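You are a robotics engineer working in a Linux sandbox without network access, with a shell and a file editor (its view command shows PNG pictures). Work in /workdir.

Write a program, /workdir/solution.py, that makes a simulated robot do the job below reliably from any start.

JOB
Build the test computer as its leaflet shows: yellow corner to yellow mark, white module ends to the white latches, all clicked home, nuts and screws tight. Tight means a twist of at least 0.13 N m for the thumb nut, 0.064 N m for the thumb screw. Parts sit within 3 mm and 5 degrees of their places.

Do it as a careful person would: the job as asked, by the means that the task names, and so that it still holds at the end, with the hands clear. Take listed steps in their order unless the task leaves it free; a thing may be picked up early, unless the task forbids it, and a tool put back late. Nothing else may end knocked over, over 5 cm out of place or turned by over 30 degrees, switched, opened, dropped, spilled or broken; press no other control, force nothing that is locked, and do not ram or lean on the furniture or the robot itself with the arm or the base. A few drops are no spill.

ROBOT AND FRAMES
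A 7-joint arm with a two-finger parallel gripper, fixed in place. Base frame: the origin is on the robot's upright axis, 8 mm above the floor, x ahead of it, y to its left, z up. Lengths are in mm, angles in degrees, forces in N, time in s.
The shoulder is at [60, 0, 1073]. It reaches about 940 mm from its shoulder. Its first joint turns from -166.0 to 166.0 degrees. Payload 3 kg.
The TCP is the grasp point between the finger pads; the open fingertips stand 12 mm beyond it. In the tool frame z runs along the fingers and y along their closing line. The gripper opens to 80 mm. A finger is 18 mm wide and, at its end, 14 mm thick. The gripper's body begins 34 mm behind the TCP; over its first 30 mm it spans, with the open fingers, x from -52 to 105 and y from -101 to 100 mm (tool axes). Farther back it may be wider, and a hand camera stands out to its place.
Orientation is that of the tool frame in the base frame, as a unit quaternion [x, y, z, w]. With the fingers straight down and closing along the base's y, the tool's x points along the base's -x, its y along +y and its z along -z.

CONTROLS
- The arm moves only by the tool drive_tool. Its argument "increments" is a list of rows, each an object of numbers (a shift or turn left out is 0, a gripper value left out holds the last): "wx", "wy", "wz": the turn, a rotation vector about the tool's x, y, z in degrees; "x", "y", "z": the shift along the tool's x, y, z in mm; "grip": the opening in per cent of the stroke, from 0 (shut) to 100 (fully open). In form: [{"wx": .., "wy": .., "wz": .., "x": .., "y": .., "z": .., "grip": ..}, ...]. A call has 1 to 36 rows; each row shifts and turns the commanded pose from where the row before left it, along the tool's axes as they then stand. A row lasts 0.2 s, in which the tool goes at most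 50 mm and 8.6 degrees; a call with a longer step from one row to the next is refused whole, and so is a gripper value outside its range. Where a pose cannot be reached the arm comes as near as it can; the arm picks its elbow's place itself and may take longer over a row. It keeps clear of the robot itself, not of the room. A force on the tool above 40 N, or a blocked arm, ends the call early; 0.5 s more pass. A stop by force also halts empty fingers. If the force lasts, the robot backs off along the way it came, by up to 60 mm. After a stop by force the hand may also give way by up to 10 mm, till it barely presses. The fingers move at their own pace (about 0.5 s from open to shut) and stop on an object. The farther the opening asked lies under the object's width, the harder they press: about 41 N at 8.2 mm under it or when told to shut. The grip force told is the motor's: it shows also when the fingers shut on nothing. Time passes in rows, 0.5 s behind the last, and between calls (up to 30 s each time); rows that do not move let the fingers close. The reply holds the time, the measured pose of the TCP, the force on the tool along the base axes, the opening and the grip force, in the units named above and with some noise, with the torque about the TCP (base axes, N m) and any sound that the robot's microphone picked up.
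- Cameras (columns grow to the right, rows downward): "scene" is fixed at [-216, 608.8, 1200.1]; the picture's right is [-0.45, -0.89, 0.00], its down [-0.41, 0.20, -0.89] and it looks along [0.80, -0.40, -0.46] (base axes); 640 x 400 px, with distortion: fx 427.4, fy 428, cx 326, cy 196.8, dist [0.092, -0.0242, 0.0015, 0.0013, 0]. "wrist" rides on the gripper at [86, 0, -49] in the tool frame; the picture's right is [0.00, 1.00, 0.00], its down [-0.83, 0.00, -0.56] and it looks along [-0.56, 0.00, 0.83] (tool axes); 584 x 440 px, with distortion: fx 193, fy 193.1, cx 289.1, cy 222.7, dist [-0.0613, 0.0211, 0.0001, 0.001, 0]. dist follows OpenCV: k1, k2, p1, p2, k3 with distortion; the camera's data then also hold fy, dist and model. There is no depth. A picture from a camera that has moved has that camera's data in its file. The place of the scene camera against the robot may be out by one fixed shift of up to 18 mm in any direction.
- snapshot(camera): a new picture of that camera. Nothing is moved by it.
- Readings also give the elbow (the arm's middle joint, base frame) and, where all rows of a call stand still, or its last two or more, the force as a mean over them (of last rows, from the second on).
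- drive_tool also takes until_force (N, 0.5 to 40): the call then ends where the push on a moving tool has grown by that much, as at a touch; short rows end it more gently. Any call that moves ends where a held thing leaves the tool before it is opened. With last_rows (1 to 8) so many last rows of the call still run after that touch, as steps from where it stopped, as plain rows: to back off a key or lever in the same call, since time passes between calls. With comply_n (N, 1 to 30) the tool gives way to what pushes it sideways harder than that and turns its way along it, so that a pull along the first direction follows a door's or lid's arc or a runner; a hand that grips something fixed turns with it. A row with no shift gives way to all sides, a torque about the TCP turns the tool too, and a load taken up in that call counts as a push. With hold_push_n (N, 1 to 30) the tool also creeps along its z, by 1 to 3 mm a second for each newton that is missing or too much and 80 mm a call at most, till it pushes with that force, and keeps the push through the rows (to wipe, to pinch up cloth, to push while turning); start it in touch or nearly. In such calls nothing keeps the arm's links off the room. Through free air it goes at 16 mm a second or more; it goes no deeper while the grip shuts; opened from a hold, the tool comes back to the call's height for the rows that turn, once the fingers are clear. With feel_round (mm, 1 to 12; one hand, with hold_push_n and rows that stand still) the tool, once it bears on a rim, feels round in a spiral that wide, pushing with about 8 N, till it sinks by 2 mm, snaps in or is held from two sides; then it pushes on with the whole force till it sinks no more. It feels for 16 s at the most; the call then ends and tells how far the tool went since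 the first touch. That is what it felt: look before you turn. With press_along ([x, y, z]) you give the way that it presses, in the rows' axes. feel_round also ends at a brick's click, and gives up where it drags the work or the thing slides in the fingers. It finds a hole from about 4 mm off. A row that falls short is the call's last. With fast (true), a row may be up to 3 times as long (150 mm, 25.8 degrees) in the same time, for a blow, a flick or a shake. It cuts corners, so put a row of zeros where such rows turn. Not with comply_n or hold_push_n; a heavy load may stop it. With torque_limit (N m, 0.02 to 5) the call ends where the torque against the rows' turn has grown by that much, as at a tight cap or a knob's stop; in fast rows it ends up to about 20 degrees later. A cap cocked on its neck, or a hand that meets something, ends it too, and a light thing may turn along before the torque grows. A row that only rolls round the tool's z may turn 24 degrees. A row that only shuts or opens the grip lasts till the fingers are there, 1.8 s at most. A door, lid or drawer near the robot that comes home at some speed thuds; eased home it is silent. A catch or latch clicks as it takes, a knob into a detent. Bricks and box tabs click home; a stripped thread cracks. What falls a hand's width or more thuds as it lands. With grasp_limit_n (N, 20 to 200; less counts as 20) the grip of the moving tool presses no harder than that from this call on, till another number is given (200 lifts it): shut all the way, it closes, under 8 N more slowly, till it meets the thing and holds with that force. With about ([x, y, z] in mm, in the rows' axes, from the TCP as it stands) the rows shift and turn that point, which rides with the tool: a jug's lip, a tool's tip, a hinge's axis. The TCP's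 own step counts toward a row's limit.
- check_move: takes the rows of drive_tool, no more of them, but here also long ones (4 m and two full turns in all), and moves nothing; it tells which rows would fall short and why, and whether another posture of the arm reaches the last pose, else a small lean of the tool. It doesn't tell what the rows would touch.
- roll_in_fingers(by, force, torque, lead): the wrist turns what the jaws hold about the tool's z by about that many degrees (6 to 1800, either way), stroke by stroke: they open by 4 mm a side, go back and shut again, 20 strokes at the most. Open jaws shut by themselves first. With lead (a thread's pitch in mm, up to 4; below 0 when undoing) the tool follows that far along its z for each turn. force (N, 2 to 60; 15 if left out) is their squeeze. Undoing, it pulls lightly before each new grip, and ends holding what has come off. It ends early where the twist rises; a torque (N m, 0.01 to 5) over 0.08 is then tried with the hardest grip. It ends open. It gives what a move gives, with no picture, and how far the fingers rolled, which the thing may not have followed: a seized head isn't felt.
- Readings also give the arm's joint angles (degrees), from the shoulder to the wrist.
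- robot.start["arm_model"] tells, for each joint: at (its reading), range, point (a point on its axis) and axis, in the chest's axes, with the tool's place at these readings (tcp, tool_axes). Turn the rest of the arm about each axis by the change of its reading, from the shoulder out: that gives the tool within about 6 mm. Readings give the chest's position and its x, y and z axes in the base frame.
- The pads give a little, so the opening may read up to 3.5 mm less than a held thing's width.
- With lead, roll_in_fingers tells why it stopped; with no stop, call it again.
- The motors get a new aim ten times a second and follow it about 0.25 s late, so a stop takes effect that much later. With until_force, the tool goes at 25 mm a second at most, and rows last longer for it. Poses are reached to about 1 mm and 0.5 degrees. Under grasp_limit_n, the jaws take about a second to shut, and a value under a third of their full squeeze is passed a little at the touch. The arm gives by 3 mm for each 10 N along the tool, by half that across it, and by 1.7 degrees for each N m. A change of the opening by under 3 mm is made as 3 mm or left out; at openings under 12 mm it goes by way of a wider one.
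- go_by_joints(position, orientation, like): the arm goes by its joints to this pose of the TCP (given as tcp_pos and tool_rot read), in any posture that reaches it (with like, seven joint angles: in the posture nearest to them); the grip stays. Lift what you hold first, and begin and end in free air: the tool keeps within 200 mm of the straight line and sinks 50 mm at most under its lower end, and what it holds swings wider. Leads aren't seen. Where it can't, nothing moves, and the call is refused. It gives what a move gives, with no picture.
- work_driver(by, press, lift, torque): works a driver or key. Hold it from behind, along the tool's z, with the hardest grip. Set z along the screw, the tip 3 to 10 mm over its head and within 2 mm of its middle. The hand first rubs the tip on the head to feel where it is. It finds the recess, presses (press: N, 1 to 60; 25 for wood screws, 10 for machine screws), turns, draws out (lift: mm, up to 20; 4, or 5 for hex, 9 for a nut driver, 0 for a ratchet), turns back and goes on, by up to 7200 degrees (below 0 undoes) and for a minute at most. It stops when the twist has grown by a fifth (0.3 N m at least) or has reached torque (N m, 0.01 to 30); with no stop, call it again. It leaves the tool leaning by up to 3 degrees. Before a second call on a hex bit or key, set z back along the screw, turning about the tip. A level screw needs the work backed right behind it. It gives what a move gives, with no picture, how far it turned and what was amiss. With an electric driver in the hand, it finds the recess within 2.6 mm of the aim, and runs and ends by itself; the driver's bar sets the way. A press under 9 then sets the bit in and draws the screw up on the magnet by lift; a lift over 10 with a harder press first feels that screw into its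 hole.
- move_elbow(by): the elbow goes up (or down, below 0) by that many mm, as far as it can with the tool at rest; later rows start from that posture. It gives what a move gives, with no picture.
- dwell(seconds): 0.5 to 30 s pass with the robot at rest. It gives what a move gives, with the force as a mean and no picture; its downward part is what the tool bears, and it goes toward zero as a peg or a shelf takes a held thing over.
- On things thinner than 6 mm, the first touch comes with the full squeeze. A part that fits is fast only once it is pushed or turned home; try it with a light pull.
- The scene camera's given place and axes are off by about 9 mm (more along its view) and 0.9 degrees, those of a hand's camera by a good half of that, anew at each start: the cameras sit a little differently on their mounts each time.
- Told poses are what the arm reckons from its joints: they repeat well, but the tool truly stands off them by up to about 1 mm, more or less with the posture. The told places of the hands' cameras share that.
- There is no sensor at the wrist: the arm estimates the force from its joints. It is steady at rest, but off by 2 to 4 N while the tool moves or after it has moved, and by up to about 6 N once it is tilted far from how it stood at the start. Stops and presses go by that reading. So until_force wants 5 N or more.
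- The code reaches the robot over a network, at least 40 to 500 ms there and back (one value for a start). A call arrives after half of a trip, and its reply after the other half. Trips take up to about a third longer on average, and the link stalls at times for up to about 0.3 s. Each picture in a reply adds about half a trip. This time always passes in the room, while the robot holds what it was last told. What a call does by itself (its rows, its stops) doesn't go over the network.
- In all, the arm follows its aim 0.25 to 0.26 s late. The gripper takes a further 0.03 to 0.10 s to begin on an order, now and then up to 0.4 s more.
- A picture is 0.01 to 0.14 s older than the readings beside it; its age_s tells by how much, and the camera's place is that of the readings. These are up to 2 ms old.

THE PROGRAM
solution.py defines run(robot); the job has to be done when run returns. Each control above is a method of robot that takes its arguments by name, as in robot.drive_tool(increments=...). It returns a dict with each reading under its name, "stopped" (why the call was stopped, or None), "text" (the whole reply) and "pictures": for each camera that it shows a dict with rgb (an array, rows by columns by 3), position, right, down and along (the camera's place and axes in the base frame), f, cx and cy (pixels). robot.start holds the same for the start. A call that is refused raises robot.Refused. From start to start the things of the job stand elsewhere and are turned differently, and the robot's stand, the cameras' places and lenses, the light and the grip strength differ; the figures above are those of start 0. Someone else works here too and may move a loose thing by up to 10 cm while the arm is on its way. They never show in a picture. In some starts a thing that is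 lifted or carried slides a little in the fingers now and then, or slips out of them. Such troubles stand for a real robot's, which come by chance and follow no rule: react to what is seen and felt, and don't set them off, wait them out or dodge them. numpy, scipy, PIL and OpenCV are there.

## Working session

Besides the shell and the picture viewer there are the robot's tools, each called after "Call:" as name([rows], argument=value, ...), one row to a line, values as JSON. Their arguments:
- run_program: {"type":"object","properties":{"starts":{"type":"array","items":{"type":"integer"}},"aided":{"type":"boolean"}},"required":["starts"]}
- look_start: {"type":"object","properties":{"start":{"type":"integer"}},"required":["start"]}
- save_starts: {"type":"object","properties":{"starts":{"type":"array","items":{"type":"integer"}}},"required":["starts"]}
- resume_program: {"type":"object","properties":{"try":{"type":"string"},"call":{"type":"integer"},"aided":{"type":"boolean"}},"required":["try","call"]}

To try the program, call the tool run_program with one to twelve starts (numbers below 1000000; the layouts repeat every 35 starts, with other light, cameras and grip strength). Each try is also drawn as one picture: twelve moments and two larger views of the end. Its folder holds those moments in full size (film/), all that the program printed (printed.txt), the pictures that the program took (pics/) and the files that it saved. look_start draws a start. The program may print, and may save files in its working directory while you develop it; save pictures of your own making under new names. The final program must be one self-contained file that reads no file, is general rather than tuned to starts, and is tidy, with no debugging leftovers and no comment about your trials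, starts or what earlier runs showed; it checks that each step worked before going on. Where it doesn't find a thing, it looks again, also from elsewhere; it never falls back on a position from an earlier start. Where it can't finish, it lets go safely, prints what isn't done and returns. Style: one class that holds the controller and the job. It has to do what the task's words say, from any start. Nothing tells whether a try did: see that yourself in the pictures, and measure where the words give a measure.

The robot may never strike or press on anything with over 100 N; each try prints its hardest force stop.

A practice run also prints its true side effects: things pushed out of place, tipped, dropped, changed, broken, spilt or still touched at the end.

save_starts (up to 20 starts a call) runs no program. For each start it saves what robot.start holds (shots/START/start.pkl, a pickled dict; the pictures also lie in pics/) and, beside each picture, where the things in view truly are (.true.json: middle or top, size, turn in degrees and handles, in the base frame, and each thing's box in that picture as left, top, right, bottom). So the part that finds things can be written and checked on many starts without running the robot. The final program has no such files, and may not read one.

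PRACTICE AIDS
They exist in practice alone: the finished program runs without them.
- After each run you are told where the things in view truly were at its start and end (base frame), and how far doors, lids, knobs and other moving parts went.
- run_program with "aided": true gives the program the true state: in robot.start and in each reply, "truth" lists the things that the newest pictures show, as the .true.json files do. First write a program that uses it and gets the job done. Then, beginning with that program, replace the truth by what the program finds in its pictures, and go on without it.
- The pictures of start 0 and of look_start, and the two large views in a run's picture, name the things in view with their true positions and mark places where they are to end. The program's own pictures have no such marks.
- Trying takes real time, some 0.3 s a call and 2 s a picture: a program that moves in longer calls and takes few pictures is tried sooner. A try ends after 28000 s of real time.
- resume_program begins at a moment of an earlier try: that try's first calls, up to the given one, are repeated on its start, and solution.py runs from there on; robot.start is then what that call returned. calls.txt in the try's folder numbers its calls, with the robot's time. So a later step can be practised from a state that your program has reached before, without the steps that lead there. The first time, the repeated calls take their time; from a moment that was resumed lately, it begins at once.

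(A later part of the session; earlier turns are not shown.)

```bash
cd /workdir; cat src/f_sight.py
```

```text
    # ------------------------------------------------------------ seeing

    def prepare(self, picture, on_hand=True):
        """A picture as a view, with the camera's true place and the parts that the hand hides."""
        view = make_view(picture)
        if on_hand:
            view.eye, view.tool = view.told @ self.mount_error, view.told @ inverse(self.mount)
            view.gains = view.gains if self.gains is None else self.gains
            key = round(self.opening), *np.round(self.mount_error[:3, 3], 1)
            if key not in self.covers:
                self.covers[key] = cover_of(view, hand_shape(self.opening), view.tool)
            view.cover = self.covers[key]
        elif self.scene:
            view.eye, view.gains = self.scene.eye, self.scene.gains
            view.cover = cover_of(view, hand_shape(self.opening), self.tool)
        return view

    def snap(self, camera="wrist"):
        return self.prepare(self.robot.snapshot(camera=camera)["pictures"][camera], camera == "wrist")

    def viewpoint(self, target, way, distance, leans=(0, -20, -38, 20), rolls=range(-195, 110, 15), ideal=22):
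        """The nearest tool pose whose camera sees the target from the given side, well clear of the fingers."""
        bearing = heading(target - self.shoulder)
        now = to_polar(self.shoulder, self.aim, self.reading["joint angles"])[5]
        homeward = unit(self.shoulder + 250 * Z - target)
        options = []
        for lean, roll, (share, farther) in itertools.product(
                leans, rolls, ((0, 1), (0, 1.2), (0, 1.45), (0.3, 1.2), (0.5, 1.6), (0.7, 2.2))):
            toward = unit((1 - share) * unit(np.asarray(way, float)) + share * homeward)
            tool = from_polar(self.shoulder, (bearing, 0, 0, 0, lean, roll))
            tool[:3, 3] = target + toward * distance * farther - tool[:3, :3] @ self.mount[:3, 3]
            right, down, along = -toward @ (tool @ self.mount)[:3, :3]
            above, aside = np.degrees(np.arctan2([-down, abs(right)], along))
            if -12 < above < 37 and aside < 35 and self.lowest(tool, 80) > self.bench + 85:
                cost = abs(roll - now) + 2 * abs(above - ideal) + 1.5 * aside + 500 * share + 300 * farther
                options.append((cost, len(options), tool))
        for _, _, tool in sorted(options):
            if self.reachable(shift(*-12 * homeward) @ tool) and self.reachable(tool) and self.free(tool, 80) > 15:
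                return tool
        return None

    def look(self, target, way=Z, distance=150.0, **wishes):
        tool = self.viewpoint(np.asarray(target, float), way, distance, **wishes)
        if tool is None:
            return []
        self.travel(tool, None if self.held else 80)
        return [self.snap()]

    def spot_board(self, views):
        """The likeliest pose of the board, which faces the robot, in these views."""
        guesses = []
        for view in views:
            for pixel in blobs(cv2.blur(likeness(colours(view, all_pixels(view, 1)), "teal"), (13, 13)) > 0.2, 300)[:3]:
                for drop in range(190, 440, 25):
                    place = on_level(view, pixel, self.shoulder[2] - drop)
                    if norm(place[:2] - self.shoulder[:2]) < 800:
                        guesses += [shift(*place) @ turn(Z, heading(place) - yaw) for yaw in range(15, 166, 10)]
        found = search_shape(views, SHAPES["board"], guesses, spread(15, (0, 0, 6)), rounds=14) if guesses else []
        return found[0] if found and found[0].share > 0.1 else None

    def set_board(self, frame):
        """Takes a pose for the board, and for what is known to stand round it."""
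        self.board, self.bench, self.things = frame, frame[2, 3] + BENCH, []
        self.add("board", frame).fitted = True
        self.add("backdrop", frame @ BACKDROP)

    def white_balance(self, views):
        """Takes the bench round the board for grey."""
        ring = [(x, y, BENCH) for x in range(-200, 201, 10) for y in range(-200, 220, 10) if y < -145 or y > 190]
        greys = []
        for view in views:
            points = carry(self.board, ring)
            points = points[in_sight(view, points, [screen(SHAPES["board"], self.board)], 3.0)]
            greys.append(sample(view.image, project(view, points))[:, :3])
        for view in views:
            view.gains = np.float32(0.55 / np.median(np.vstack(greys), axis=0))
        return views[0].gains

    def find_board(self):
        """Finds the board, and on it the true place of the hand's camera."""
        height = self.tool[2, 3]
        views = [self.prepare(self.robot.start["pictures"][name], name == "wrist") for name in ("scene", "wrist")]
        for bearing in (None, 30, -20, 75, -65):
            if bearing is not None:
                self.travel(from_polar(self.shoulder, (bearing, 430, height, 0, 0, 0)))
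                views = [self.snap()]
            found = self.spot_board(views)
            self.bench, self.things = height - 300, []
            if found is None:
                continue
            place = found.frame[:3, 3] - self.shoulder
            views = views[-1:]
            for inward, roll in ((110, 0), (0, -35)):
                self.travel(from_polar(self.shoulder, (heading(place), norm(place[:2]) - inward,
                                                       min(height, found.frame[2, 3] + 240), 0, 0, roll)))
                views.append(self.snap())
            self.set_board(found.frame)
            self.gains = self.white_balance(views)
            found = self.spot_board(views)
            if found is not None and found.share > 0.35 and self.calibrate(views[1:], found.frame):
                return
        raise RuntimeError("the board was not found")

    def calibrate(self, views, frame):
        """Looks at the board from all round; tells whether the pictures agree."""
        shape = SHAPES["board"]
        self.set_board(fit_shape(views[-1:], shape, frame, spread(20, (0.01, 0.01, 5)), reaches=(10, 7, 5, 3, 2))[0])
        score = 0.0
        for roll, way in ((-80, (0.1, -0.1, 1)), (-110, (-0.5, -0.3, 1)), (-180, (0, -0.25, 1)), (-170, (0, 0.35, 1)),
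                          (0, (0, -0.55, 1)), (10, (0, 0.1, 1)), (85, (0.1, -0.3, 1))):
            views += self.look(self.board[:3, 3], self.board[:3, :3] @ way, 215, rolls=(roll,), ideal=12)
            frame, self.mount_error, score = fit_mount(views, shape, self.board, self.mount_error, (12, 8, 5, 3))
            self.set_board(frame)
        self.gains = self.white_balance(views)
        frame, self.mount_error, score = fit_mount(views, shape, self.board, self.mount_error, (3, 2, 1.5))
        self.set_board(frame)
        self.views = views
        return score > 0.15

    def calibrate_scene(self):
        """Finds the true place of the scene camera from the board in its first picture."""
        view = make_view(self.robot.start["pictures"]["scene"])
        self.white_balance([view])
        frame = search_shape([view], SHAPES["board"], [self.board], spread(12, 0.1), rounds=14)[0].frame
        frame, score = fit_shape([view], SHAPES["board"], frame, spread(10, 0.9), reaches=(6, 4, 3, 2, 1.5))
        view.eye = self.board @ inverse(frame) @ view.eye
        self.scene = view if score > 0.15 else None
        say("scene", round(score, 2), fmt(inverse(self.board) @ frame))  # DEVX

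    def follow_board(self, views):
        """Checks in fresh views that the board is where it was; if not, all that is fitted has gone with it."""
        frame, _ = fit_shape(views, SHAPES["board"], self.board, spread((4, 4, 0.01), (*LEVEL, 1.5)),
                             reaches=(8, 5, 3, 2), screens=self.screens(self.things[0]))
        distance, angle = apart(frame, self.board)
        if distance > 0.8 or angle > 0.3:
            say("BOARD MOVED", fmt(inverse(self.board) @ frame))  # DEVX
            for thing in self.things:
                thing.frame = frame @ inverse(self.board) @ thing.frame if thing.fitted else thing.frame
            self.board = frame

    def survey(self):
        """Pictures of the whole work area."""
        views = []
        for x, y in ((-100, -160), (-250, -120), (-400, -110), (-420, 60), (-330, 200), (-205, 60), (-120, 190),
                     (110, 190), (290, 170), (430, 120), (410, -70), (230, -110)):
            views += self.look(carry(self.board, (x, y, BENCH)), Z, 230, ideal=5, rolls=range(-30, 31, 15)) or self.look(
                carry(self.board, (x, y, BENCH)), Z, 230)
        return views

    def add(self, kind, frame=None):
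        self.things.append(Record(kind=kind, shape=SHAPES[kind], frame=frame, merit=0.0, fitted=False, askew=False,
                                  doubted=False, tight=False, place=None, mishaps=0))
        return self.things[-1]

    def screens(self, *but):
        return [screen(thing.shape, thing.frame) for thing in self.things
                if thing.frame is not None and thing.kind not in ("other work", "pedestal")
                and not any(thing is each for each in (self.held, *but))]

    def sightings(self, thing, views, near=None, within=170):
        """Poses that the views suggest for a thing, anywhere on the bench or near a place; the likeliest first."""
        kind, doubt = thing.kind, leeway(thing.kind, thing.askew)
        mates = [other for other in self.things if other is thing or {kind, other.kind} in NESTED]
        overlap = -min(3.0, 0.3 * thing.shape.size.min())
        for frame in self.hunches(thing):
            found = max((judge(views, kind, each, doubt / 2, self.screens(thing), (8, 5, 3, 2, 1.5))
                         for each in [frame] + twins(kind, frame)), key=lambda each: each.merit)
            found.merit *= thing.askew or self.room(thing.shape, found.frame, 1.0, mates) > overlap
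            yield found
        xs, ys = np.arange(-550, 520, 3.0), np.arange(-205, 320, 3.0)
        if near is not None:
            x, y, _ = np.clip(carry(inverse(self.board), near), (-550, -205, 0), (520, 320, 0))
            xs, ys = xs[np.abs(xs - x) < within], ys[np.abs(ys - y) < within]

        def on_top_of(bases, rise):
            screens = self.screens(thing, *bases)
            grid = carry(self.board, np.stack(np.meshgrid(xs, ys, BENCH + rise), axis=-1)[:, :, 0])
            for place in spots(views, kind, grid, screens):
                if not bases or any(gap(thing.shape, shift(*place), base.shape, base.frame, 20.0) < 20 for base in bases):
                    found = identify(views, kind, place, self.bench + rise, doubt, screens)
                    found.merit *= self.room(thing.shape, found.frame, 1.0, mates) > overlap
                    yield found

        searches = [on_top_of([], 0)]
        if thing.askew:
            searches += [on_top_of(self.things[:1], -BENCH), on_top_of([
                other for other in self.things if other.kind in STANDS and other.frame is not None], 12)]
        for each in itertools.zip_longest(*searches):
            yield from filter(None, each)

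    def seek(self, thing, views, near=None, tries=4, within=170):
        """The best of the first few sightings."""
        best = Record(frame=None, merit=0.0)
        for count, found in enumerate(itertools.islice(self.sightings(thing, views, near, within), tries if views else 0)):
            best = max(best, found, key=lambda each: each.merit)
            if best.merit > max(1.0 - 0.1 * count, 0.75):
                break
        return best

    def hunches(self, thing):
        """Poses worth a try: where a thing was last seen, and cards and their rack together."""
        frames = [] if thing.frame is None else [thing.frame]
        for other in self.things:
            if other.frame is not None and other.kind == "card rack" and thing.kind in RACK_SLOTS:
                frames += [other.frame @ turn(Z, yaw) @ shift(*RACK_SLOTS[thing.kind]) for yaw in (0, 180)]
            if other.frame is not None and other.kind in RACK_SLOTS and thing.kind == "card rack" and other.frame[2, 2] > 0.9:
                level = shift(*other.frame[:2, 3], self.bench) @ turn(Z, heading(other.frame[:, 1]) - 90)
                frames.append(level @ shift(x=-RACK_SLOTS[other.kind][0]))
        return frames

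    def take_stock(self, views):
        """Finds the parts, and what stands round them; what was found first helps with the rest."""
        shape, doubt = SHAPES["leaflet"], spread((40, 40, 0.5), (*LEVEL, 6))
        nearest = sorted(views, key=lambda view: -sharpness(view, (self.board @ BACKDROP)[:3, 3]))[:5]
        fits = [fit_shape(nearest, shape, self.board @ shift(x, y + 250) @ turn(Z, yaw) @ shift(y=-250) @ BACKDROP, doubt,
                          reaches=(14, 8, 4, 2), screens=self.screens()[:1])
                for x in (-40, 0, 40) for y in (-45, -15, 15) for yaw in (-5, 5)]
        edge = self.board @ FRONT_EDGE
        self.edge = fit_shape([view for view in views if (inverse(edge) @ view.eye)[1, 3] < 155], SHAPES["bench"], edge,
                              spread((0.01, 20, 0.01), (*LEVEL, 3)), anchor=edge, reaches=(10, 6, 3, 2))[0]
        self.things[1:] = []
        self.add("pedestal", shift(*self.shoulder))
        self.add("flanks", self.board @ BACKDROP)
        self.add("other work", self.board @ shift(z=BENCH))
        self.add("leaflet", max(fits, key=lambda fit: fit[1])[0])
        wanted = [self.add(kind) for kind in STOCK]
        for thing in wanted:
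            found = self.seek(thing, views, tries=6)
            if found.merit > 0.4:
                thing.frame, thing.merit = found.frame, found.merit
        for thing in wanted:
            frame = thing.frame
            if thing.merit < (0.8 if thing.kind in GROUPS else 0.5) and thing.kind not in GRIPS and not self.examine(thing):
                if thing.kind in GROUPS:
                    raise LookupError(f"no sight of the {thing.kind}")
                thing.frame = frame
        self.unpack()

    def unpack(self):
        """Tells apart the things that were found together with their stands."""
        for group in [thing for thing in self.things if thing.kind in GROUPS]:
            self.things = [thing for thing in self.things if thing is not group]
            for kind, offset in GROUPS[group.kind]:
                self.add(kind, None if group.frame is None else group.frame @ shift(*offset))

    def close_views(self, place, size):
        """Pictures of a place from above and from two sides."""
        inward = unit(np.r_[(self.shoulder - place)[:2], 0])
        sideward = np.cross(Z, inward)
        views = []
        for way in (Z + 0.1 * inward, Z + 0.6 * sideward + 0.3 * inward, Z - 0.6 * sideward + 0.3 * inward):
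            views += self.look(place, way, 120 + 0.25 * size, ideal=15)
        return views

    def leads(self, thing):
        """Poses at which to look for a thing: where it was, round about there, then all over the bench."""
        last = thing.frame
        if last is not None:
            yield last
            place = carry(last, thing.shape.middle)
            found = self.seek(thing, self.close_views(place, 300), place, tries=8)
            if found.merit > 0.3:
                yield found.frame
        for fresh in (False, True):
            self.views = self.survey() if fresh else self.views
            found = sorted(itertools.islice(self.sightings(thing, self.views), 14), key=lambda each: -each.merit)
            yield from (each.frame for each in found[:4] if each.merit > 0.15)

    def likelier(self, thing, found, views):
        """The pose found for a thing, or its resting pose on the bench if that fits about as well."""
        if thing.kind in GRIPS and (thing.askew or thing.kind in CARD_SLOTS):
            level = judge(views, thing.kind, settled(thing.kind, found.frame, self.bench),
                          spread((3, 3, 0.3), (*LEVEL, 6)), self.screens(thing))
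            say("level", round(level.merit, 2), np.round(apart(level.frame, found.frame), 1))  # DEVX
            if level.merit > 0.8 * found.merit:
                thing.askew = False
                return level.frame
        return found.frame

    def examine(self, thing):
        """Takes close pictures of a thing and fits its pose; returns the pictures, or none if it is not found."""
        for frame in self.leads(thing):
            for _ in range(3):
                thing.frame, place = frame, carry(frame, thing.shape.middle)
                views = self.close_views(place, thing.shape.size.max())
                found = self.seek(thing, views, place, within=120)
                say("close", thing.kind, round(found.merit, 2), found.frame is not None and fmt(inverse(self.board) @ found.frame))  # DEVX
                if found.merit < 0.6:
                    break
                frame = found.frame
                if norm(carry(frame, thing.shape.middle) - place) < 25:
                    thing.frame, thing.merit = self.likelier(thing, found, views), found.merit
                    return views
            thing.frame = None
        return []
```

```bash
cd /workdir; cat src/g_hand.py src/h_job.py
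```

```text
    # ------------------------------------------------------------ handling

    def set_jaws(self, opening):
        self.drive([self.aim] * 3, opening, grasp_limit_n=200)

    def pick(self, thing, grip, views):
        """Takes a thing in a grip, after a last look from just before it."""
        self.travel(thing.frame @ grip.tool @ shift(z=-HOVER), grip.opening)
        view, screens = self.snap(), self.screens(thing)
        if unit(view.eye[:3, 3] - (thing.frame @ grip.tool)[:3, 3])[2] > 0.3:
            last = judge([view], thing.kind, thing.frame, spread(2, 2), screens, (6, 3, 2))
            say("hover", thing.kind, round(last.merit, 2), round(thing.merit, 2), np.round(step_of(inverse(thing.frame) @ last.frame)[:3], 1), err(thing))  # DEVX
            thing.doubted = last.merit < 0.35 and not thing.doubted
            if thing.doubted:
                raise RuntimeError(f"the {thing.kind} is not where it was")
            thing.frame = judge([view] * 2 + views, thing.kind, thing.frame, leeway(thing.kind) / 4, screens, (3, 2, 1.5)).frame
        tool = thing.frame @ grip.tool
        tool = shift(z=max(0, -0.3 - self.off_bench(carry(tool, outline(hand_shape(grip.opening)))))) @ tool
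        self.approach(tool)
        self.set_jaws(0)
        say("closed", self.opening, "want", round(grip.width, 1), self.reading["grip_force"], self.reading["force"])  # DEVX
        if not max(SHUT, (grip.width if grip.use == FIT else 0.55 * grip.width) - 4.5) < self.opening < grip.width + 3:
            self.set_jaws(grip.opening)
            raise RuntimeError(f"the {thing.kind} was not gripped")
        thing.grip, thing.width, thing.down, self.held = inverse(grip.tool), self.opening, -tool[2, :3], thing
        thing.grip[[0, 2], 3] += (inverse(self.tool) @ thing.frame @ grip.tool)[[0, 2], 3]
        thing.taken = thing.grip
        self.glide(shift(z=25) @ self.aim, stride=6, rest=0, until_force=max(ENTRIES[thing.kind].push, 16))
        self.glide(shift(z=35) @ self.aim, stride=15)

    def see_in_hand(self, views, proof=1.2):
        """Finds how the held thing sits in the fingers. That it slid or swung has to fit so many times better."""
        thing, tool, ray = self.held, views[0].tool, unit(self.mount[:3, 3])
        expected = tool @ thing.taken
        frame, score = fit_shape(views, thing.shape, expected, spread((0.6, 0.1, 0.6), (0.1, 0.8, 0.1)), anchor=tool,
                                 reaches=(4, 2.5, 1.5))
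        down = min((unit(way * (1, 0, 1) + 0.1 * Z) for way in (thing.down, -tool[2, :3])), key=lambda way: abs(way @ ray))
        slides = (0, 3, 6, -3) if abs(down @ ray) < 0.85 else (0,)
        anchor, loose = tool @ pose(axes_from(down, np.cross(Y, down))), spread((0.6, 0.1, len(slides)), (0.1, 6, 0.1))
        guesses = [anchor @ shift(z=slide) @ turn(Y, swing) @ inverse(anchor) @ expected
                   for slide in slides for swing in (0, -6, 6)]
        other, better = max((fit_shape(views, thing.shape, guess, loose, anchor, (5, 3, 2, 1.5), expected=expected)
                             for guess in guesses), key=lambda fit: fit[1])
        moved = better > proof * (score + 0.02) and len(slides) > 1
        say("in hand", thing.kind, self.opening, moved, [(float(round(s, 2)), slid(tool, f, thing)) for f, s in ((frame, score), (other, better))], err(thing, other if moved else frame), "was", err(thing, tool @ thing.grip)[:22])  # DEVX
        thing.grip = inverse(tool) @ (other if moved else frame)
        thing.taken = thing.grip if moved else thing.taken

    def sight(self, seat, proof):
        """Looks at the held thing and at what takes it; returns the seat as the camera sees it from here."""
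        view, base = self.snap(), self.base_of(self.held.kind)
        self.see_in_hand([view, self.snap("scene")] if self.scene and ENTRIES[self.held.kind].half else [view], proof)
        frame, score = fit_shape([view], base.shape, base.frame, spread((1.0, 1.0, 0.4), (0.1, 0.1, 0.2)),
                                 anchor=shift(*seat[:3, 3]), reaches=(3, 2, 1.5),
                                 screens=self.screens(base) + [screen(self.held.shape, view.tool @ self.held.grip)])
        say("base", round(score, 2), np.round((inverse(seat) @ frame @ inverse(base.frame) @ seat)[:3, 3], 2))  # DEVX
        return frame @ inverse(base.frame) @ seat

    def base_of(self, kind):
        return next(thing for thing in self.things if thing.kind == ("heat sink" if kind == "cooler fan" else "board"))

    def lead(self, *frames, stride=2.0):
        """Leads the held thing slowly through poses, in or near touch; returns the force on it."""
        tools = [frame @ inverse(self.held.grip) for frame in frames]
        return self.creep(subdivide([self.aim, *tools], stride, 1.0))

    def creep(self, tools):
        self.drive(tools + tools[-1:] * 2)
        return np.subtract(self.reading["force"], self.unloaded)

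    def weigh(self):
        self.drive([self.aim] * 2)
        self.unloaded = np.array(self.reading["mean force"])

    def height_over(self, goal):
        return (self.tool @ self.held.grip - goal)[2, 3]

    def press(self, force, most):
        """Pushes straight down by so many mm at most, till the force is reached or something clicks.

        The hand gives way sideward, and wiggles under a firm push so that nothing stays caught on a chamfer.
        """
        load, floor = np.subtract(self.reading["force"], self.unloaded), self.tool[2, 3] - most
        for _ in range(16):
            if load[2] > (min(force, 24) if self.clicked else force) - 1 or self.tool[2, 3] < floor:
                break
            goal = shift(*load[:2] / 3.5, -np.clip((force - load[2]) / 2.6, 1, 3 if load[2] < 9 else 2.2)) @ self.aim
            load = self.creep([goal @ shift(y=side) for side in ((0, 0) if load[2] < 9 else (1.5, 1.5, -1.5, -1.5, 0))])
            rep(self, "press", self.dbg)  # DEVX

    def ease_off(self):
        self.creep(subdivide([self.aim, pose(self.aim[:3, :3], self.tool[:3, 3])], 5))

    def slot_in(self, goal, entry):
        """Sets a long edge into its slot: one end first, against the slot's end, then the other."""
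        def tipped(along, height, rise):
            return (goal @ shift(0, along - entry.half, entry.mouth + height)
                    @ turn(X, np.degrees(rise / entry.half / 2)) @ shift(y=entry.half))

        self.lead(tipped(1.6, 2, 5), tipped(1.6, -2.6, 5))
        self.lead(tipped(-2.4, -2.6, 5), stride=1)
        rep(self, "end back", goal)  # DEVX
        self.lead(tipped(-2.4, -2.6, 0), tipped(-1.2, -4.5, 0), stride=1)
        rep(self, "level", goal)  # DEVX
        return True

    def touch(self, goal, start, lowest):
        """Lowers the held part from a height over a pose till it bears on something; returns its height there."""
        now, height = self.aim @ self.held.grip, start - 4
        self.lead(shift(z=max(0, start + (goal - now)[2, 3])) @ now, *[shift(z=start) @ goal] * 2, shift(z=height) @ goal)
        while self.height_over(goal) < height + 1.5 and height > lowest - 1.5:
            height -= 1.5 if self.height_over(goal) > height + 0.6 else 2.5
            self.lead(shift(z=height) @ goal)
        rep(self, "touch", self.dbg)  # DEVX
        return self.height_over(goal)

    def peg_in(self, goal, entry):
        """Sets a part on its seat, trying round about till it sinks in; tells whether it is worth a push."""
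        closing = unit((inverse(goal) @ self.aim)[:3, 1] * (1, 1, 0))
        rim, depth, heights = entry.mouth, entry.mouth - entry.stop, {}

        def probe(place):
            return self.touch(goal @ shift(*np.dot(place, [np.cross(closing, Z), closing])), rim + 3, rim - depth - 3)

        if entry.rim:
            felt = probe((0, entry.rim))
            rim = felt if felt > rim - 4 else rim
        for _ in range(entry.tries):
            lower = [place for place, height in heights.items() if entry.sunk / 2 < rim - height <= entry.sunk]
            place = min((place for place in itertools.product(range(-6, 7), range(-2, 3)) if place not in heights),
                        key=lambda place: norm((place - np.mean(lower or [(0, 0)], 0)) * (1 if lower else 0.45, 1)))
            heights[place] = height = probe(place)
            if entry.sunk < rim - height < depth + 3:
                return True
            if height > rim + 0.7:
                rim, heights = height, {place: height}
        if entry.push > 10:
            probe(min(heights, key=heights.get))
        return entry.push > 10

    def insert(self, seat):
        """Brings the held part to its seat and pushes it home; tells whether it clicked, if it should."""
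        entry = ENTRIES[self.held.kind]
        ahead = shift(0, -3 * bool(entry.half), entry.mouth + 7)
        self.travel(seat @ shift(0, ahead[1, 3], entry.high) @ inverse(self.held.grip))
        for attempt, (x, y) in enumerate(((0, 0), (0, -1), (0.8, 0.8), (-0.8, 0), (0, 2))[:5 if entry.half else 3]):
            self.settle(self.sight(seat, 1.05 if attempt else 1.2) @ ahead @ inverse(self.held.grip), stride=10, until_force=12)
            self.weigh()
            checkpoint(self, "over " + self.held.kind)  # DEVX
            goal, self.clicked = self.sight(seat, 1.2), False
            self.dbg = goal  # DEVX
            if self.slot_in(goal @ shift(x, y), entry) if entry.half else self.peg_in(goal, entry):
                self.press(entry.push, entry.mouth + 2)
                self.ease_off()
                rep(self, "eased", goal)  # DEVX
                if self.clicked or entry.push < 10:
                    return True
                if attempt and self.height_over(goal) < 2.5:
                    return False
            self.lead(goal @ ahead @ shift(y=-ahead[1, 3], z=4), stride=3)
        raise RuntimeError(f"the {self.held.kind} did not go home")

    def tamp(self, thing, seat):
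        """Presses a part that slides in the fingers home with their tips."""
        tools = [seat @ shift(z=thing.shape.high[0, 2] + TIP + 9) @ turn(Z, yaw) @ DOWNWARD @ shift(y=5) for yaw in (90, 270)]
        tool = next(filter(self.posture, tools), tools[0])
        self.travel(shift(z=HOVER) @ tool, 0)
        self.approach(tool)
        self.weigh()
        self.press(36, 11)
        self.ease_off()
        self.glide(shift(z=HOVER) @ tool, stride=10)
        if not self.clicked:
            raise RuntimeError(f"the {thing.kind} did not click")

    def put_down(self, goal):
        """Lays the held thing down; to the bench's edge it comes from over the bench."""
        tool = shift(z=40) @ goal @ inverse(self.held.grip)
        inland = shift(*self.edge[:3, 1] * max(0, 80 - (inverse(self.edge) @ goal)[1, 3])) @ tool
        self.travel(inland if self.reachable(inland) and self.free(inland, self.opening) > 12 else tool)
        self.see_in_hand([self.snap()])
        self.glide(*(shift(z=height) @ goal @ inverse(self.held.grip) for height in (30, 8)), stride=10, until_force=12)
        self.dbg = goal  # DEVX
        self.touch(goal, 7, -2)
        self.ease_off()

    def release(self, opening):
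        """Lets go, opening the jaws no wider than there is room for, and draws back."""
        if self.clearance(self.aim, opening, 2.0) < min(1.5, self.clearance(self.aim, self.opening, 2.0) - 0.5):
            opening = self.opening + SLACK + 0.6
        thing, self.held = self.held, None
        thing.frame, thing.askew = self.tool @ thing.grip, True
        self.set_jaws(opening)
        self.glide(self.aim @ shift(z=-HOVER), stride=10)

    def shove(self, move):
        say("SHOVE", move.thing.kind, round(move.cost), np.round(move.push @ self.board[:3, :2]), round(move.opening), fmt(inverse(self.board) @ move.tool))  # DEVX
        self.setbacks.append(move.tool)
        self.travel(move.tool @ shift(z=-HOVER), move.opening)
        self.approach(move.tool)
        move.thing.frame = shift(*0.8 * move.push) @ move.thing.frame
        self.glide(shift(*move.push) @ move.tool, stride=5, until_force=12)
        self.glide(shift(*-2 * unit(move.push)) @ self.aim @ shift(z=-HOVER), stride=8)

    def screw_down(self, thing, degrees):
        """Runs a nut or screw down between the fingers, by so many degrees or till it is tight."""
        thread = THREADS[thing.kind]
        over = self.board @ shift(*thing.place) @ shift(z=thread.height)
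        tools = [over @ turn(Z, yaw + 28) @ DOWNWARD for yaw in (90, 270)]
        tool = next(each for each in tools if self.posture(each) and self.posture(each @ turn(Z, 60)))
        self.travel(tool @ shift(z=-HOVER), thread.opening)
        self.approach(tool)
        checkpoint(self, "round " + thing.kind)  # DEVX

        def roll(stroke, twist):
            self.glide(tool, opening=thread.opening, rest=0)
            reply = self.note(self.robot.roll_in_fingers(by=stroke, force=15, lead=0.8, torque=twist))
            self.lose_aim()
            if reply["stopped"] or reply.get("strokes") != 1: rep(self, "rolled %s" % twist, over)  # DEVX
            return "torque asked for" in str(reply["stopped"])

        thing.tight = any(roll(thread.stroke, thread.twists[0]) for _ in range(degrees // thread.stroke))
        if thing.tight:
            any(roll(56, thread.twists[1]) for _ in range(2))
        self.glide(self.aim @ shift(z=-HOVER), stride=10)

    def recover(self):
        """Frees the hand after a mishap: what it still holds is laid on the open bench."""
        thing = self.held
        if thing:
            thing.frame, thing.askew, thing.width = self.tool @ thing.grip, True, 0.0
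        if thing and self.opening > SHUT:
            self.glide(shift(z=40) @ self.aim, stride=8)
            self.lay_down(thing)
        elif thing:
            self.held = None
            thing.frame[2, 3] += self.bench + 5 - carry(thing.frame, outline(thing.shape))[:, 2].min()
        if self.clearance(self.aim, self.opening) < 15:
            self.glide(self.aim @ shift(z=-HOVER), stride=10)

    def lay_down(self, thing):
        """Lowers a thing onto the open bench by feel, however it hangs in the fingers."""
        for place in self.open_places(thing, 8):
            tool = turn(Z, heading(place - self.shoulder) - heading(self.aim[:3, 3] - self.shoulder)) @ self.aim
            tool[:3, 3] = place
            tool = shift(z=self.bench + 1 - self.lowest(tool, 80)) @ tool
            if self.reachable(tool) and self.room(hand_shape(80), tool, 10.0) > 5:
                break
        self.travel(shift(z=CRUISE) @ tool)
        with contextlib.suppress(RuntimeError):
            self.glide(tool, stride=5, until_force=6)
        self.release(min(self.opening + 20, 80))
    # ------------------------------------------------------------ the job

    def seats(self, kind, place):
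        """The poses in which a part fits its place."""
        seat = self.board @ shift(*place)
        if kind == "cooler fan":
            seat = self.base_of(kind).frame @ shift(*np.subtract(place, SINK_SEAT))
        return [seat @ turn(Z, yaw) for yaw in range(0, 360, ENTRIES[kind].symmetry)]

    def burden(self, thing, parts, step):
        """How hard it is to take a part now and the others after it. What has to be pushed free is best done early."""
        picks = [] if thing.frame is None else self.picks(thing, thing.frame, 5)
        own = min((cost + 150 * (grip.use == MOVE) for cost, grip in picks), default=2400 - 400 * len(parts))
        entry = next(each for each in step if each[0] == thing.kind)
        parts, step = [each for each in parts if each is not thing], [each for each in step if each is not entry]
        frame, thing.frame = thing.frame, self.board @ shift(*entry[1])
        later = min((self.burden(other, parts, step) for other in parts), default=0)
        thing.frame = frame
        return own + 0.9 * later

    def next_move(self, step):
        """Looks at the parts that are due, and plans the next move of the handiest one."""
        places = dict(reversed(step))
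        parts = [thing for thing in self.things if thing.kind in places and not thing.fitted]
        parts = sorted(parts, key=lambda thing: self.burden(thing, parts, step) + 20 * thing.mishaps)
        if "cooler fan" in places:
            self.inspect(self.base_of("cooler fan"), self.base_of("cooler fan").frame, 4.5)
        for thing in parts:
            views, thing.place = self.examine(thing), places[thing.kind]
            move = views and self.plan(thing, self.seats(thing.kind, thing.place))
            if views and thing is parts[0] and not self.picks(thing, thing.frame, 1):
                move = self.plan_shove(thing)
            if move:
                return move, views
        for thing in parts:
            move = thing.frame is not None and self.plan_shove(thing)
            if move:
                return move, []
        raise LookupError(f"the {parts[0].kind} " + ("was not found" if parts[0].frame is None else "cannot be reached"))

    def inspect(self, thing, seat, tolerance):
        """Checks in close pictures that a part sits on its seat."""
        before, views = self.board, self.close_views(carry(seat, thing.shape.middle), thing.shape.size.max())
        self.follow_board(views)
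        seat = self.board @ inverse(before) @ seat
        found = max((judge(views, thing.kind, frame, spread(1.5, 2), self.screens(thing), (4, 3, 2, 1.5))
                     for frame in (seat, thing.frame)), key=lambda each: each.merit)
        distance, angle = apart(seat @ shift(*thing.shape.middle), found.frame @ shift(*thing.shape.middle))
        say("INSPECT", thing.kind, round(found.merit, 2), fmt(inverse(seat) @ found.frame), err(thing, seat))  # DEVX
        thing.frame = pose(seat[:3, :3] if thing.kind != "heat sink" else turn(Z, heading(found.frame[:, 0]))[:3, :3], found.frame[:3, 3])
        if distance > tolerance or angle > 5 or found.merit < 0.1:
            thing.frame = found.frame
            raise RuntimeError(f"the {thing.kind} is not on its seat")

    def carry_out(self, move, views):
        thing = move.thing
        if move.grip is None:
            return self.shove(move)
        say("PLAN", thing.kind, move.grip.use, round(move.cost), fmt(move.grip.tool), "->", fmt(inverse(self.board) @ move.goal))  # DEVX
        self.setbacks.append(thing.frame @ move.grip.tool)
        self.pick(thing, move.grip, views)
        self.see_in_hand([self.snap()])
        self.setbacks.pop()
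        if move.final:
            home = self.insert(move.goal)
            self.release(move.grip.opening)
            if not home:
                self.tamp(thing, move.goal)
            if thing.kind in THREADS:
                self.screw_down(thing, THREADS[thing.kind].run)
            self.inspect(thing, move.goal, 4.5 if self.clicked else 2.8)
            thing.fitted = True
        else:
            self.setbacks.append(move.goal @ move.grip.tool)
            self.put_down(move.goal)
            self.setbacks.pop()
            self.release(move.grip.opening)
            thing.frame = move.goal

    def fit_parts(self, step):
        """Fits the parts of a step, striking off their places; a mishap means another try."""
        last = None
        for _ in range(8 + 8 * len(step)):
            move = None
            try:
                if not step:
                    return self.tighten_all()
                move, views = self.next_move(step)
                self.carry_out(move, views)
                if move.thing.fitted:
                    step.remove((move.thing.kind, move.thing.place))
            except (RuntimeError, self.robot.Refused) as mishap:
                say("MISHAP", mishap, [f.name for f in traceback.extract_tb(mishap.__traceback__)][1:])  # DEVX
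                last = mishap
                if move:
                    move.thing.mishaps += 1
                self.free_hand()
            self.glide(self.aim); checkpoint(self, "move done")  # DEVX
        raise LookupError(f"too many tries; last mishap: {last}")

    def tighten_all(self):
        for thing in self.things:
            if thing.kind in THREADS and thing.fitted and not thing.tight:
                self.screw_down(thing, 1800)
                if not thing.tight:
                    print(f"A {thing.kind} is as tight as the fingers get it, but its twist was not confirmed.")
                    thing.tight = True

    def free_hand(self):
        """Recovers from a mishap, even if that brings another."""
        for _ in range(3):
            with contextlib.suppress(RuntimeError, self.robot.Refused):
                return self.recover()
        if self.held:
            self.release(self.opening + 8)

    def build(self):
        try:
            self.find_board()
            self.calibrate_scene()
            self.views += self.survey()
            self.take_stock(self.views)
            say("STOCK", [(t.kind[:9], round(t.merit, 1)) for t in self.things if t.kind in STOCK and t.merit < 0.9])  # DEVX
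            for step in self.todo:
                self.fit_parts(step)
        except (LookupError, RuntimeError, self.robot.Refused) as trouble:
            say("GIVE UP", traceback.format_exc())  # DEVX
            print(f"Not finished ({trouble}). Still to be fitted: {', '.join(kind for step in self.todo for kind, _ in step)}.")
        with contextlib.suppress(RuntimeError, self.robot.Refused):
            self.find_way(self.home(), None)
```

```bash
cd /workdir; for s in 49 58 74 45 52; do echo "== $s"; grep -E "MISHAP|SHOVE|Not fin|STOCK" runs/035_start$s/log.txt | cut -c1-220 | head -30; done; for s in 105 62 65 60; do echo "== $s"; grep -E "MISHAP|SHOVE|Not fin|STOCK" runs/035_start$s/log.txt | cut -c1-220; done; cat dev/L.py; cat dev/F.sh
```

```text
== 49
# 57 t=60 STOCK [('thumb nut', np.float64(0.8))]
# 76 t=98 MISHAP stopped in row 6: the held thing left the tool; the commanded pose is now the measured one ['carry_out', 'insert', 'travel', 'find_way', 'follow', 'glide', 'drive']
== 58
# 67 t=94 STOCK []
# 211 t=328 MISHAP a pose is out of reach ['next_move', 'examine', 'close_views', 'look', 'travel']
# 212 t=330 MISHAP a pose is out of reach ['next_move', 'examine', 'close_views', 'look', 'travel']
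# 213 t=332 MISHAP a pose is out of reach ['next_move', 'examine', 'close_views', 'look', 'travel']
# 214 t=334 MISHAP a pose is out of reach ['next_move', 'examine', 'close_views', 'look', 'travel']
# 215 t=337 MISHAP a pose is out of reach ['next_move', 'examine', 'close_views', 'look', 'travel']
# 216 t=339 MISHAP a pose is out of reach ['next_move', 'examine', 'close_views', 'look', 'travel']
# 217 t=341 MISHAP a pose is out of reach ['next_move', 'examine', 'close_views', 'look', 'travel']
# 218 t=343 MISHAP a pose is out of reach ['next_move', 'examine', 'close_views', 'look', 'travel']
# 219 t=345 MISHAP a pose is out of reach ['next_move', 'examine', 'close_views', 'look', 'travel']
# 220 t=347 MISHAP a pose is out of reach ['next_move', 'examine', 'close_views', 'look', 'travel']
# 221 t=349 MISHAP a pose is out of reach ['next_move', 'examine', 'close_views', 'look', 'travel']
# 222 t=351 MISHAP a pose is out of reach ['next_move', 'examine', 'close_views', 'look', 'travel']
# 223 t=353 MISHAP a pose is out of reach ['next_move', 'examine', 'close_views', 'look', 'travel']
# 224 t=355 MISHAP a pose is out of reach ['next_move', 'examine', 'close_views', 'look', 'travel']
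# 225 t=357 MISHAP a pose is out of reach ['next_move', 'examine', 'close_views', 'look', 'travel']
# 226 t=360 MISHAP a pose is out of reach ['next_move', 'examine', 'close_views', 'look', 'travel']
# 227 t=362 MISHAP a pose is out of reach ['next_move', 'examine', 'close_views', 'look', 'travel']
# 228 t=364 MISHAP a pose is out of reach ['next_move', 'examine', 'close_views', 'look', 'travel']
# 229 t=366 MISHAP a pose is out of reach ['next_move', 'examine', 'close_views', 'look', 'travel']
# 230 t=368 MISHAP a pose is out of reach ['next_move', 'examine', 'close_views', 'look', 'travel']
# 231 t=370 MISHAP a pose is out of reach ['next_move', 'examine', 'close_views', 'look', 'travel']
# 232 t=372 MISHAP a pose is out of reach ['next_move', 'examine', 'close_views', 'look', 'travel']
# 233 t=374 MISHAP a pose is out of reach ['next_move', 'examine', 'close_views', 'look', 'travel']
== 74
# 66 t=106 STOCK [('heat sink', 0.0)]
# 78 t=125 MISHAP the processor is not where it was ['carry_out', 'pick']
== 45
# 57 t=67 STOCK [('label fee', np.float64(0.9)), ('thumb nut', np.float64(0.4))]
# 1001 t=2014 MISHAP stopped in row 5: the held thing left the tool; the commanded pose is now the measured one ['carry_out', 'pick', 'glide', 'drive']
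== 52
# 60 t=56 STOCK [('graphics ', np.float64(0.9)), ('card rack', np.float64(0.7)), ('heat sink', 0.0)]
# 310 t=626 MISHAP the thumb nut is not where it was ['carry_out', 'pick']
# 329 t=650 SHOVE thumb nut 116 [44. 12.] 80 [-20.6 180.    1.1] ypr [ -88.1   -1.7 -179.1]
# 907 t=1777 MISHAP the arm fell short ['carry_out', 'put_down', 'glide']
# 958 t=1848 MISHAP a pose is out of reach ['carry_out', 'pick', 'travel']
# 971 t=1865 MISHAP a pose is out of reach ['carry_out', 'pick', 'travel']
# 985 t=1883 MISHAP a pose is out of reach ['carry_out', 'pick', 'travel']
# 999 t=1901 MISHAP a pose is out of reach ['carry_out', 'pick', 'travel']
# 1012 t=1919 MISHAP a pose is out of reach ['carry_out', 'pick', 'travel']
# 1025 t=1936 MISHAP a pose is out of reach ['carry_out', 'pick', 'travel']
# 1099 t=2044 MISHAP a pose is out of reach ['carry_out', 'insert', 'travel']
# 1107 t=2061 MISHAP a pose is out of reach ['next_move', 'examine', 'close_views', 'look', 'travel']
# 1109 t=2064 MISHAP a pose is out of reach ['next_move', 'examine', 'close_views', 'look', 'travel']
# 1420 t=2814 MISHAP a pose is out of reach ['carry_out', 'pick', 'travel']
# 1433 t=2829 MISHAP a pose is out of reach ['carry_out', 'pick', 'travel']
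# 1446 t=2844 MISHAP a pose is out of reach ['carry_out', 'pick', 'travel']
# 1459 t=2862 MISHAP a pose is out of reach ['carry_out', 'pick', 'travel']
# 1473 t=2881 MISHAP a pose is out of reach ['carry_out', 'pick', 'travel']
# 1486 t=2900 MISHAP a pose is out of reach ['carry_out', 'pick', 'travel']
# 1496 t=2909 SHOVE thumb screw 210 [ 40. -23.] 65 [-427.7   -1.1    1.9] ypr [ 90.1 -45.1 167.7]
# 1499 t=2943 MISHAP a pose is out of reach ['carry_out', 'shove', 'travel']
# 1509 t=2953 SHOVE thumb screw 221 [ 40. -23.] 74 [-503.3   -0.9   10.8] ypr [  82.   -45.3 -157.7]
# 1512 t=2984 MISHAP a pose is out of reach ['carry_out', 'shove', 'travel']
# 1523 t=2994 SHOVE thumb screw 226 [ 40. -23.] 79 [-418.     5.7   -0.7] ypr [ 93.8 -44.9 174.1]
# 1526 t=3029 MISHAP a pose is out of reach ['carry_out', 'shove', 'travel']
# 1536 t=3038 SHOVE thumb screw 226 [ 40. -23.] 3 [-470.5    4.2   -0.4] ypr [  87.6  -46.8 -165.5]
# 1539 t=3072 MISHAP a pose is out of reach ['carry_out', 'shove', 'travel']
# 1549 t=3082 SHOVE thumb screw 237 [ 40. -23.] 45 [-489.8    1.4    7.7] ypr [  81.8  -45.2 -159.1]
# 1552 t=3116 MISHAP a pose is out of reach ['carry_out', 'shove', 'travel']
# 1563 t=3127 SHOVE thumb screw 355 [ 33. -33.] 45 [-434.7    9.1   -1.4] ypr [ 96.5 -49.8 170.8]
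== 105
# 61 t=62 STOCK []
# 859 t=1669 MISHAP a pose is out of reach ['carry_out', 'pick', 'travel']
# 872 t=1685 MISHAP a pose is out of reach ['carry_out', 'pick', 'travel']
# 886 t=1703 MISHAP a pose is out of reach ['carry_out', 'pick', 'travel']
# 900 t=1720 MISHAP a pose is out of reach ['carry_out', 'pick', 'travel']
# 913 t=1736 MISHAP a pose is out of reach ['carry_out', 'pick', 'travel']
# 927 t=1754 MISHAP a pose is out of reach ['carry_out', 'pick', 'travel']
# 968 t=1812 MISHAP a pose is out of reach ['carry_out', 'pick', 'travel']
# 981 t=1828 MISHAP a pose is out of reach ['carry_out', 'pick', 'travel']
# 994 t=1844 MISHAP a pose is out of reach ['carry_out', 'pick', 'travel']
# 1007 t=1861 MISHAP a pose is out of reach ['carry_out', 'pick', 'travel']
# 1020 t=1877 MISHAP a pose is out of reach ['carry_out', 'pick', 'travel']
# 1033 t=1893 MISHAP a pose is out of reach ['carry_out', 'pick', 'travel']
# 1206 t=2317 MISHAP the thumb screw is not where it was ['carry_out', 'pick']
== 62
# 60 t=57 STOCK []
# 730 t=1461 SHOVE network card 244 [46. -0.] 30 [-196.3  200.1    6. ] ypr [  89.     0.4 -166.1]
# 878 t=1712 MISHAP a pose is out of reach ['carry_out', 'insert', 'travel']
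== 65
# 57 t=73 STOCK []
# 109 t=168 MISHAP the heat sink is not where it was ['carry_out', 'pick']
# 354 t=804 MISHAP stopped in row 10: the arm was blocked (arm near the robot's body); the commanded pose is now the measured one ['next_move', 'examine', 'close_views', 'look', 'travel', 'find_way', 'follow', 'glide', '
# 1384 t=3395 MISHAP the boot stick did not click ['carry_out', 'tamp']
# 1394 t=3408 SHOVE boot stick 125 [-12. -44.] 32 [ 64.7 -85.5  34.8] ypr [ 75.5  -2.4 171.1]
# 1420 t=3484 SHOVE boot stick 70 [-46.  -0.] 77 [ 106.9 -145.4    1.3] ypr [ -90.   -10.1 -171.9]
# 1435 t=3540 SHOVE boot stick 83 [-46.  -0.] 66 [  59.7 -144.2    1.1] ypr [ -90.   -13.9 -171.4]
# 1452 t=3599 SHOVE boot stick 80 [-46.  -0.] 28 [   0.2 -144.7   -1.6] ypr [ -90.   -14.7 -171.4]
# 1470 t=3660 SHOVE boot stick 54 [-46.  -0.] 74 [ -96.5 -151.     2. ] ypr [-89.6 -14.1 171.7]
== 60
# 69 t=94 STOCK []
# 1169 t=2759 MISHAP stopped in row 10: the force on the tool passed its limit at 40 N (the readings are from after the stop); the commanded pose is now the measured one ['carry_out', 'insert', 'peg_in', 'probe', 'touch'
#!/usr/bin/env python3
"""L.py RUN [from [to]] : one line per move"""
import sys,re
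run=sys.argv[1]; lo=int(sys.argv[2]) if len(sys.argv)>2 else 0; hi=int(sys.argv[3]) if len(sys.argv)>3 else 1e9
kind=sys.argv[4] if len(sys.argv)>4 else ''
SH={'thumb screw':'screw','thumb nut':'nut','memory module':'mod','heat sink':'sink','cooler fan':'fan','graphics card':'gfx','sound card':'snd','network card':'net','processor':'cpu','boot stick':'stick'}
def nums(s): return [float(x) for x in re.findall(r'-?\d+\.?\d*',s)]
def V(s,n=3,f='%.0f'): return ','.join(f%x for x in nums(s)[:n])
line=[];pegs=0;last=None;rep=0
def flush():
    global line,last,rep
    s=' '.join(line); line=[]
    if s and kind in s:
        key=re.sub(r'[-\d.,]+','',s)
        rep=rep+1 if key==last and '!' in s else 0; last=key
        if rep<2: print(s)
for l in open(f'/workdir/runs/{run}/log.txt'):
    if l[0]!='#':
        m=re.search(r"'heard': '([^']*)'",l)
        if m and l.split()[0].isdigit() and lo<=int(l.split()[0])<=hi: line.append('<'+m.group(1)+'>')
        continue
    l=l.replace('np.float64','')
    _,n,t,rest=l.strip().split(' ',3); n=int(n)
    if not lo<=n<=hi: continue
    for a,b in SH.items(): rest=rest.replace(a,b)
    w=rest.split(); B=re.findall(r'\[[^\]]*\]',rest)
    if w[0]=='close': line.append(f'{n}:{w[1]}{w[2] if w[2][0].isdigit() else ""}@{V(B[0]) if B else None}')
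    elif w[0]=='PLAN': line.append(f'{w[2].upper()}{w[3]}({V(B[0])};{V(B[1])})->{V(B[2],2)}')
    elif w[0]=='hover': line.append(f'h{w[2]}')
    elif w[0]=='closed': line.append(f'c{w[1]}/{w[3]}')
    elif w[0]=='in':
        e=re.search(r'ERR (\[[^\]]*\])',rest); e=nums(e.group(1)) if e else [0]
        if 'True' in rest or max(map(abs,e))>1.6: line.append(f'{n}:'+('SLID' if 'True' in rest else 'ERR')+','.join('%.1f'%x for x in e))
    elif w[0] in('peg','touch'): pegs+=1
    elif w[0]=='eased': line.append(f'{n}:p{pegs}e({V(B[0],3,"%.1f")})'); pegs=0
    elif w[0]=='INSPECT': line.append(f'I{w[2]}({V(B[0],3,"%.1f")})'+(f'z{-nums(B[2])[2]:.1f}' if len(B)>2 else ''))
    elif w[0]=='rolled': line.append('T' if 'asked for' in rest else ('r' if "'stopped'" not in rest else 'R:'+rest.split("'stopped': ")[1][:50]))
    elif w[0]=='MISHAP': line.append(f'{n}:! '+re.sub(r'; the commanded[^\[]*|stopped in |\'|carry_out, ','',rest[7:].replace("'",'')))
    elif w[0]=='CHECKPOINT':
        if 'done' in rest: pegs=0; line.append(f'cp{n}'); flush()
    elif w[0] in('base','press','end','level'): pass
    else: line.append(f'{n}:'+re.sub(r' +',' ',rest)[:110])
flush()
#!/bin/bash
# F.sh RUN from to [exclude-pattern] [width]
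grep "^#" /workdir/runs/$1/log.txt | awk -v a=$2 -v b=$3 '$2>=a && $2<=b' | grep -v "${4:-CHECKP}" | sed -e 's/ T \[.*op/ op/' -e 's/t=[0-9]* //' -e 's/np.float64//g' -e 's/  */ /g' -e 's/ z \[.*\] was/ was/' -e 's/^# //' | cut -c1-${5:-160}
```

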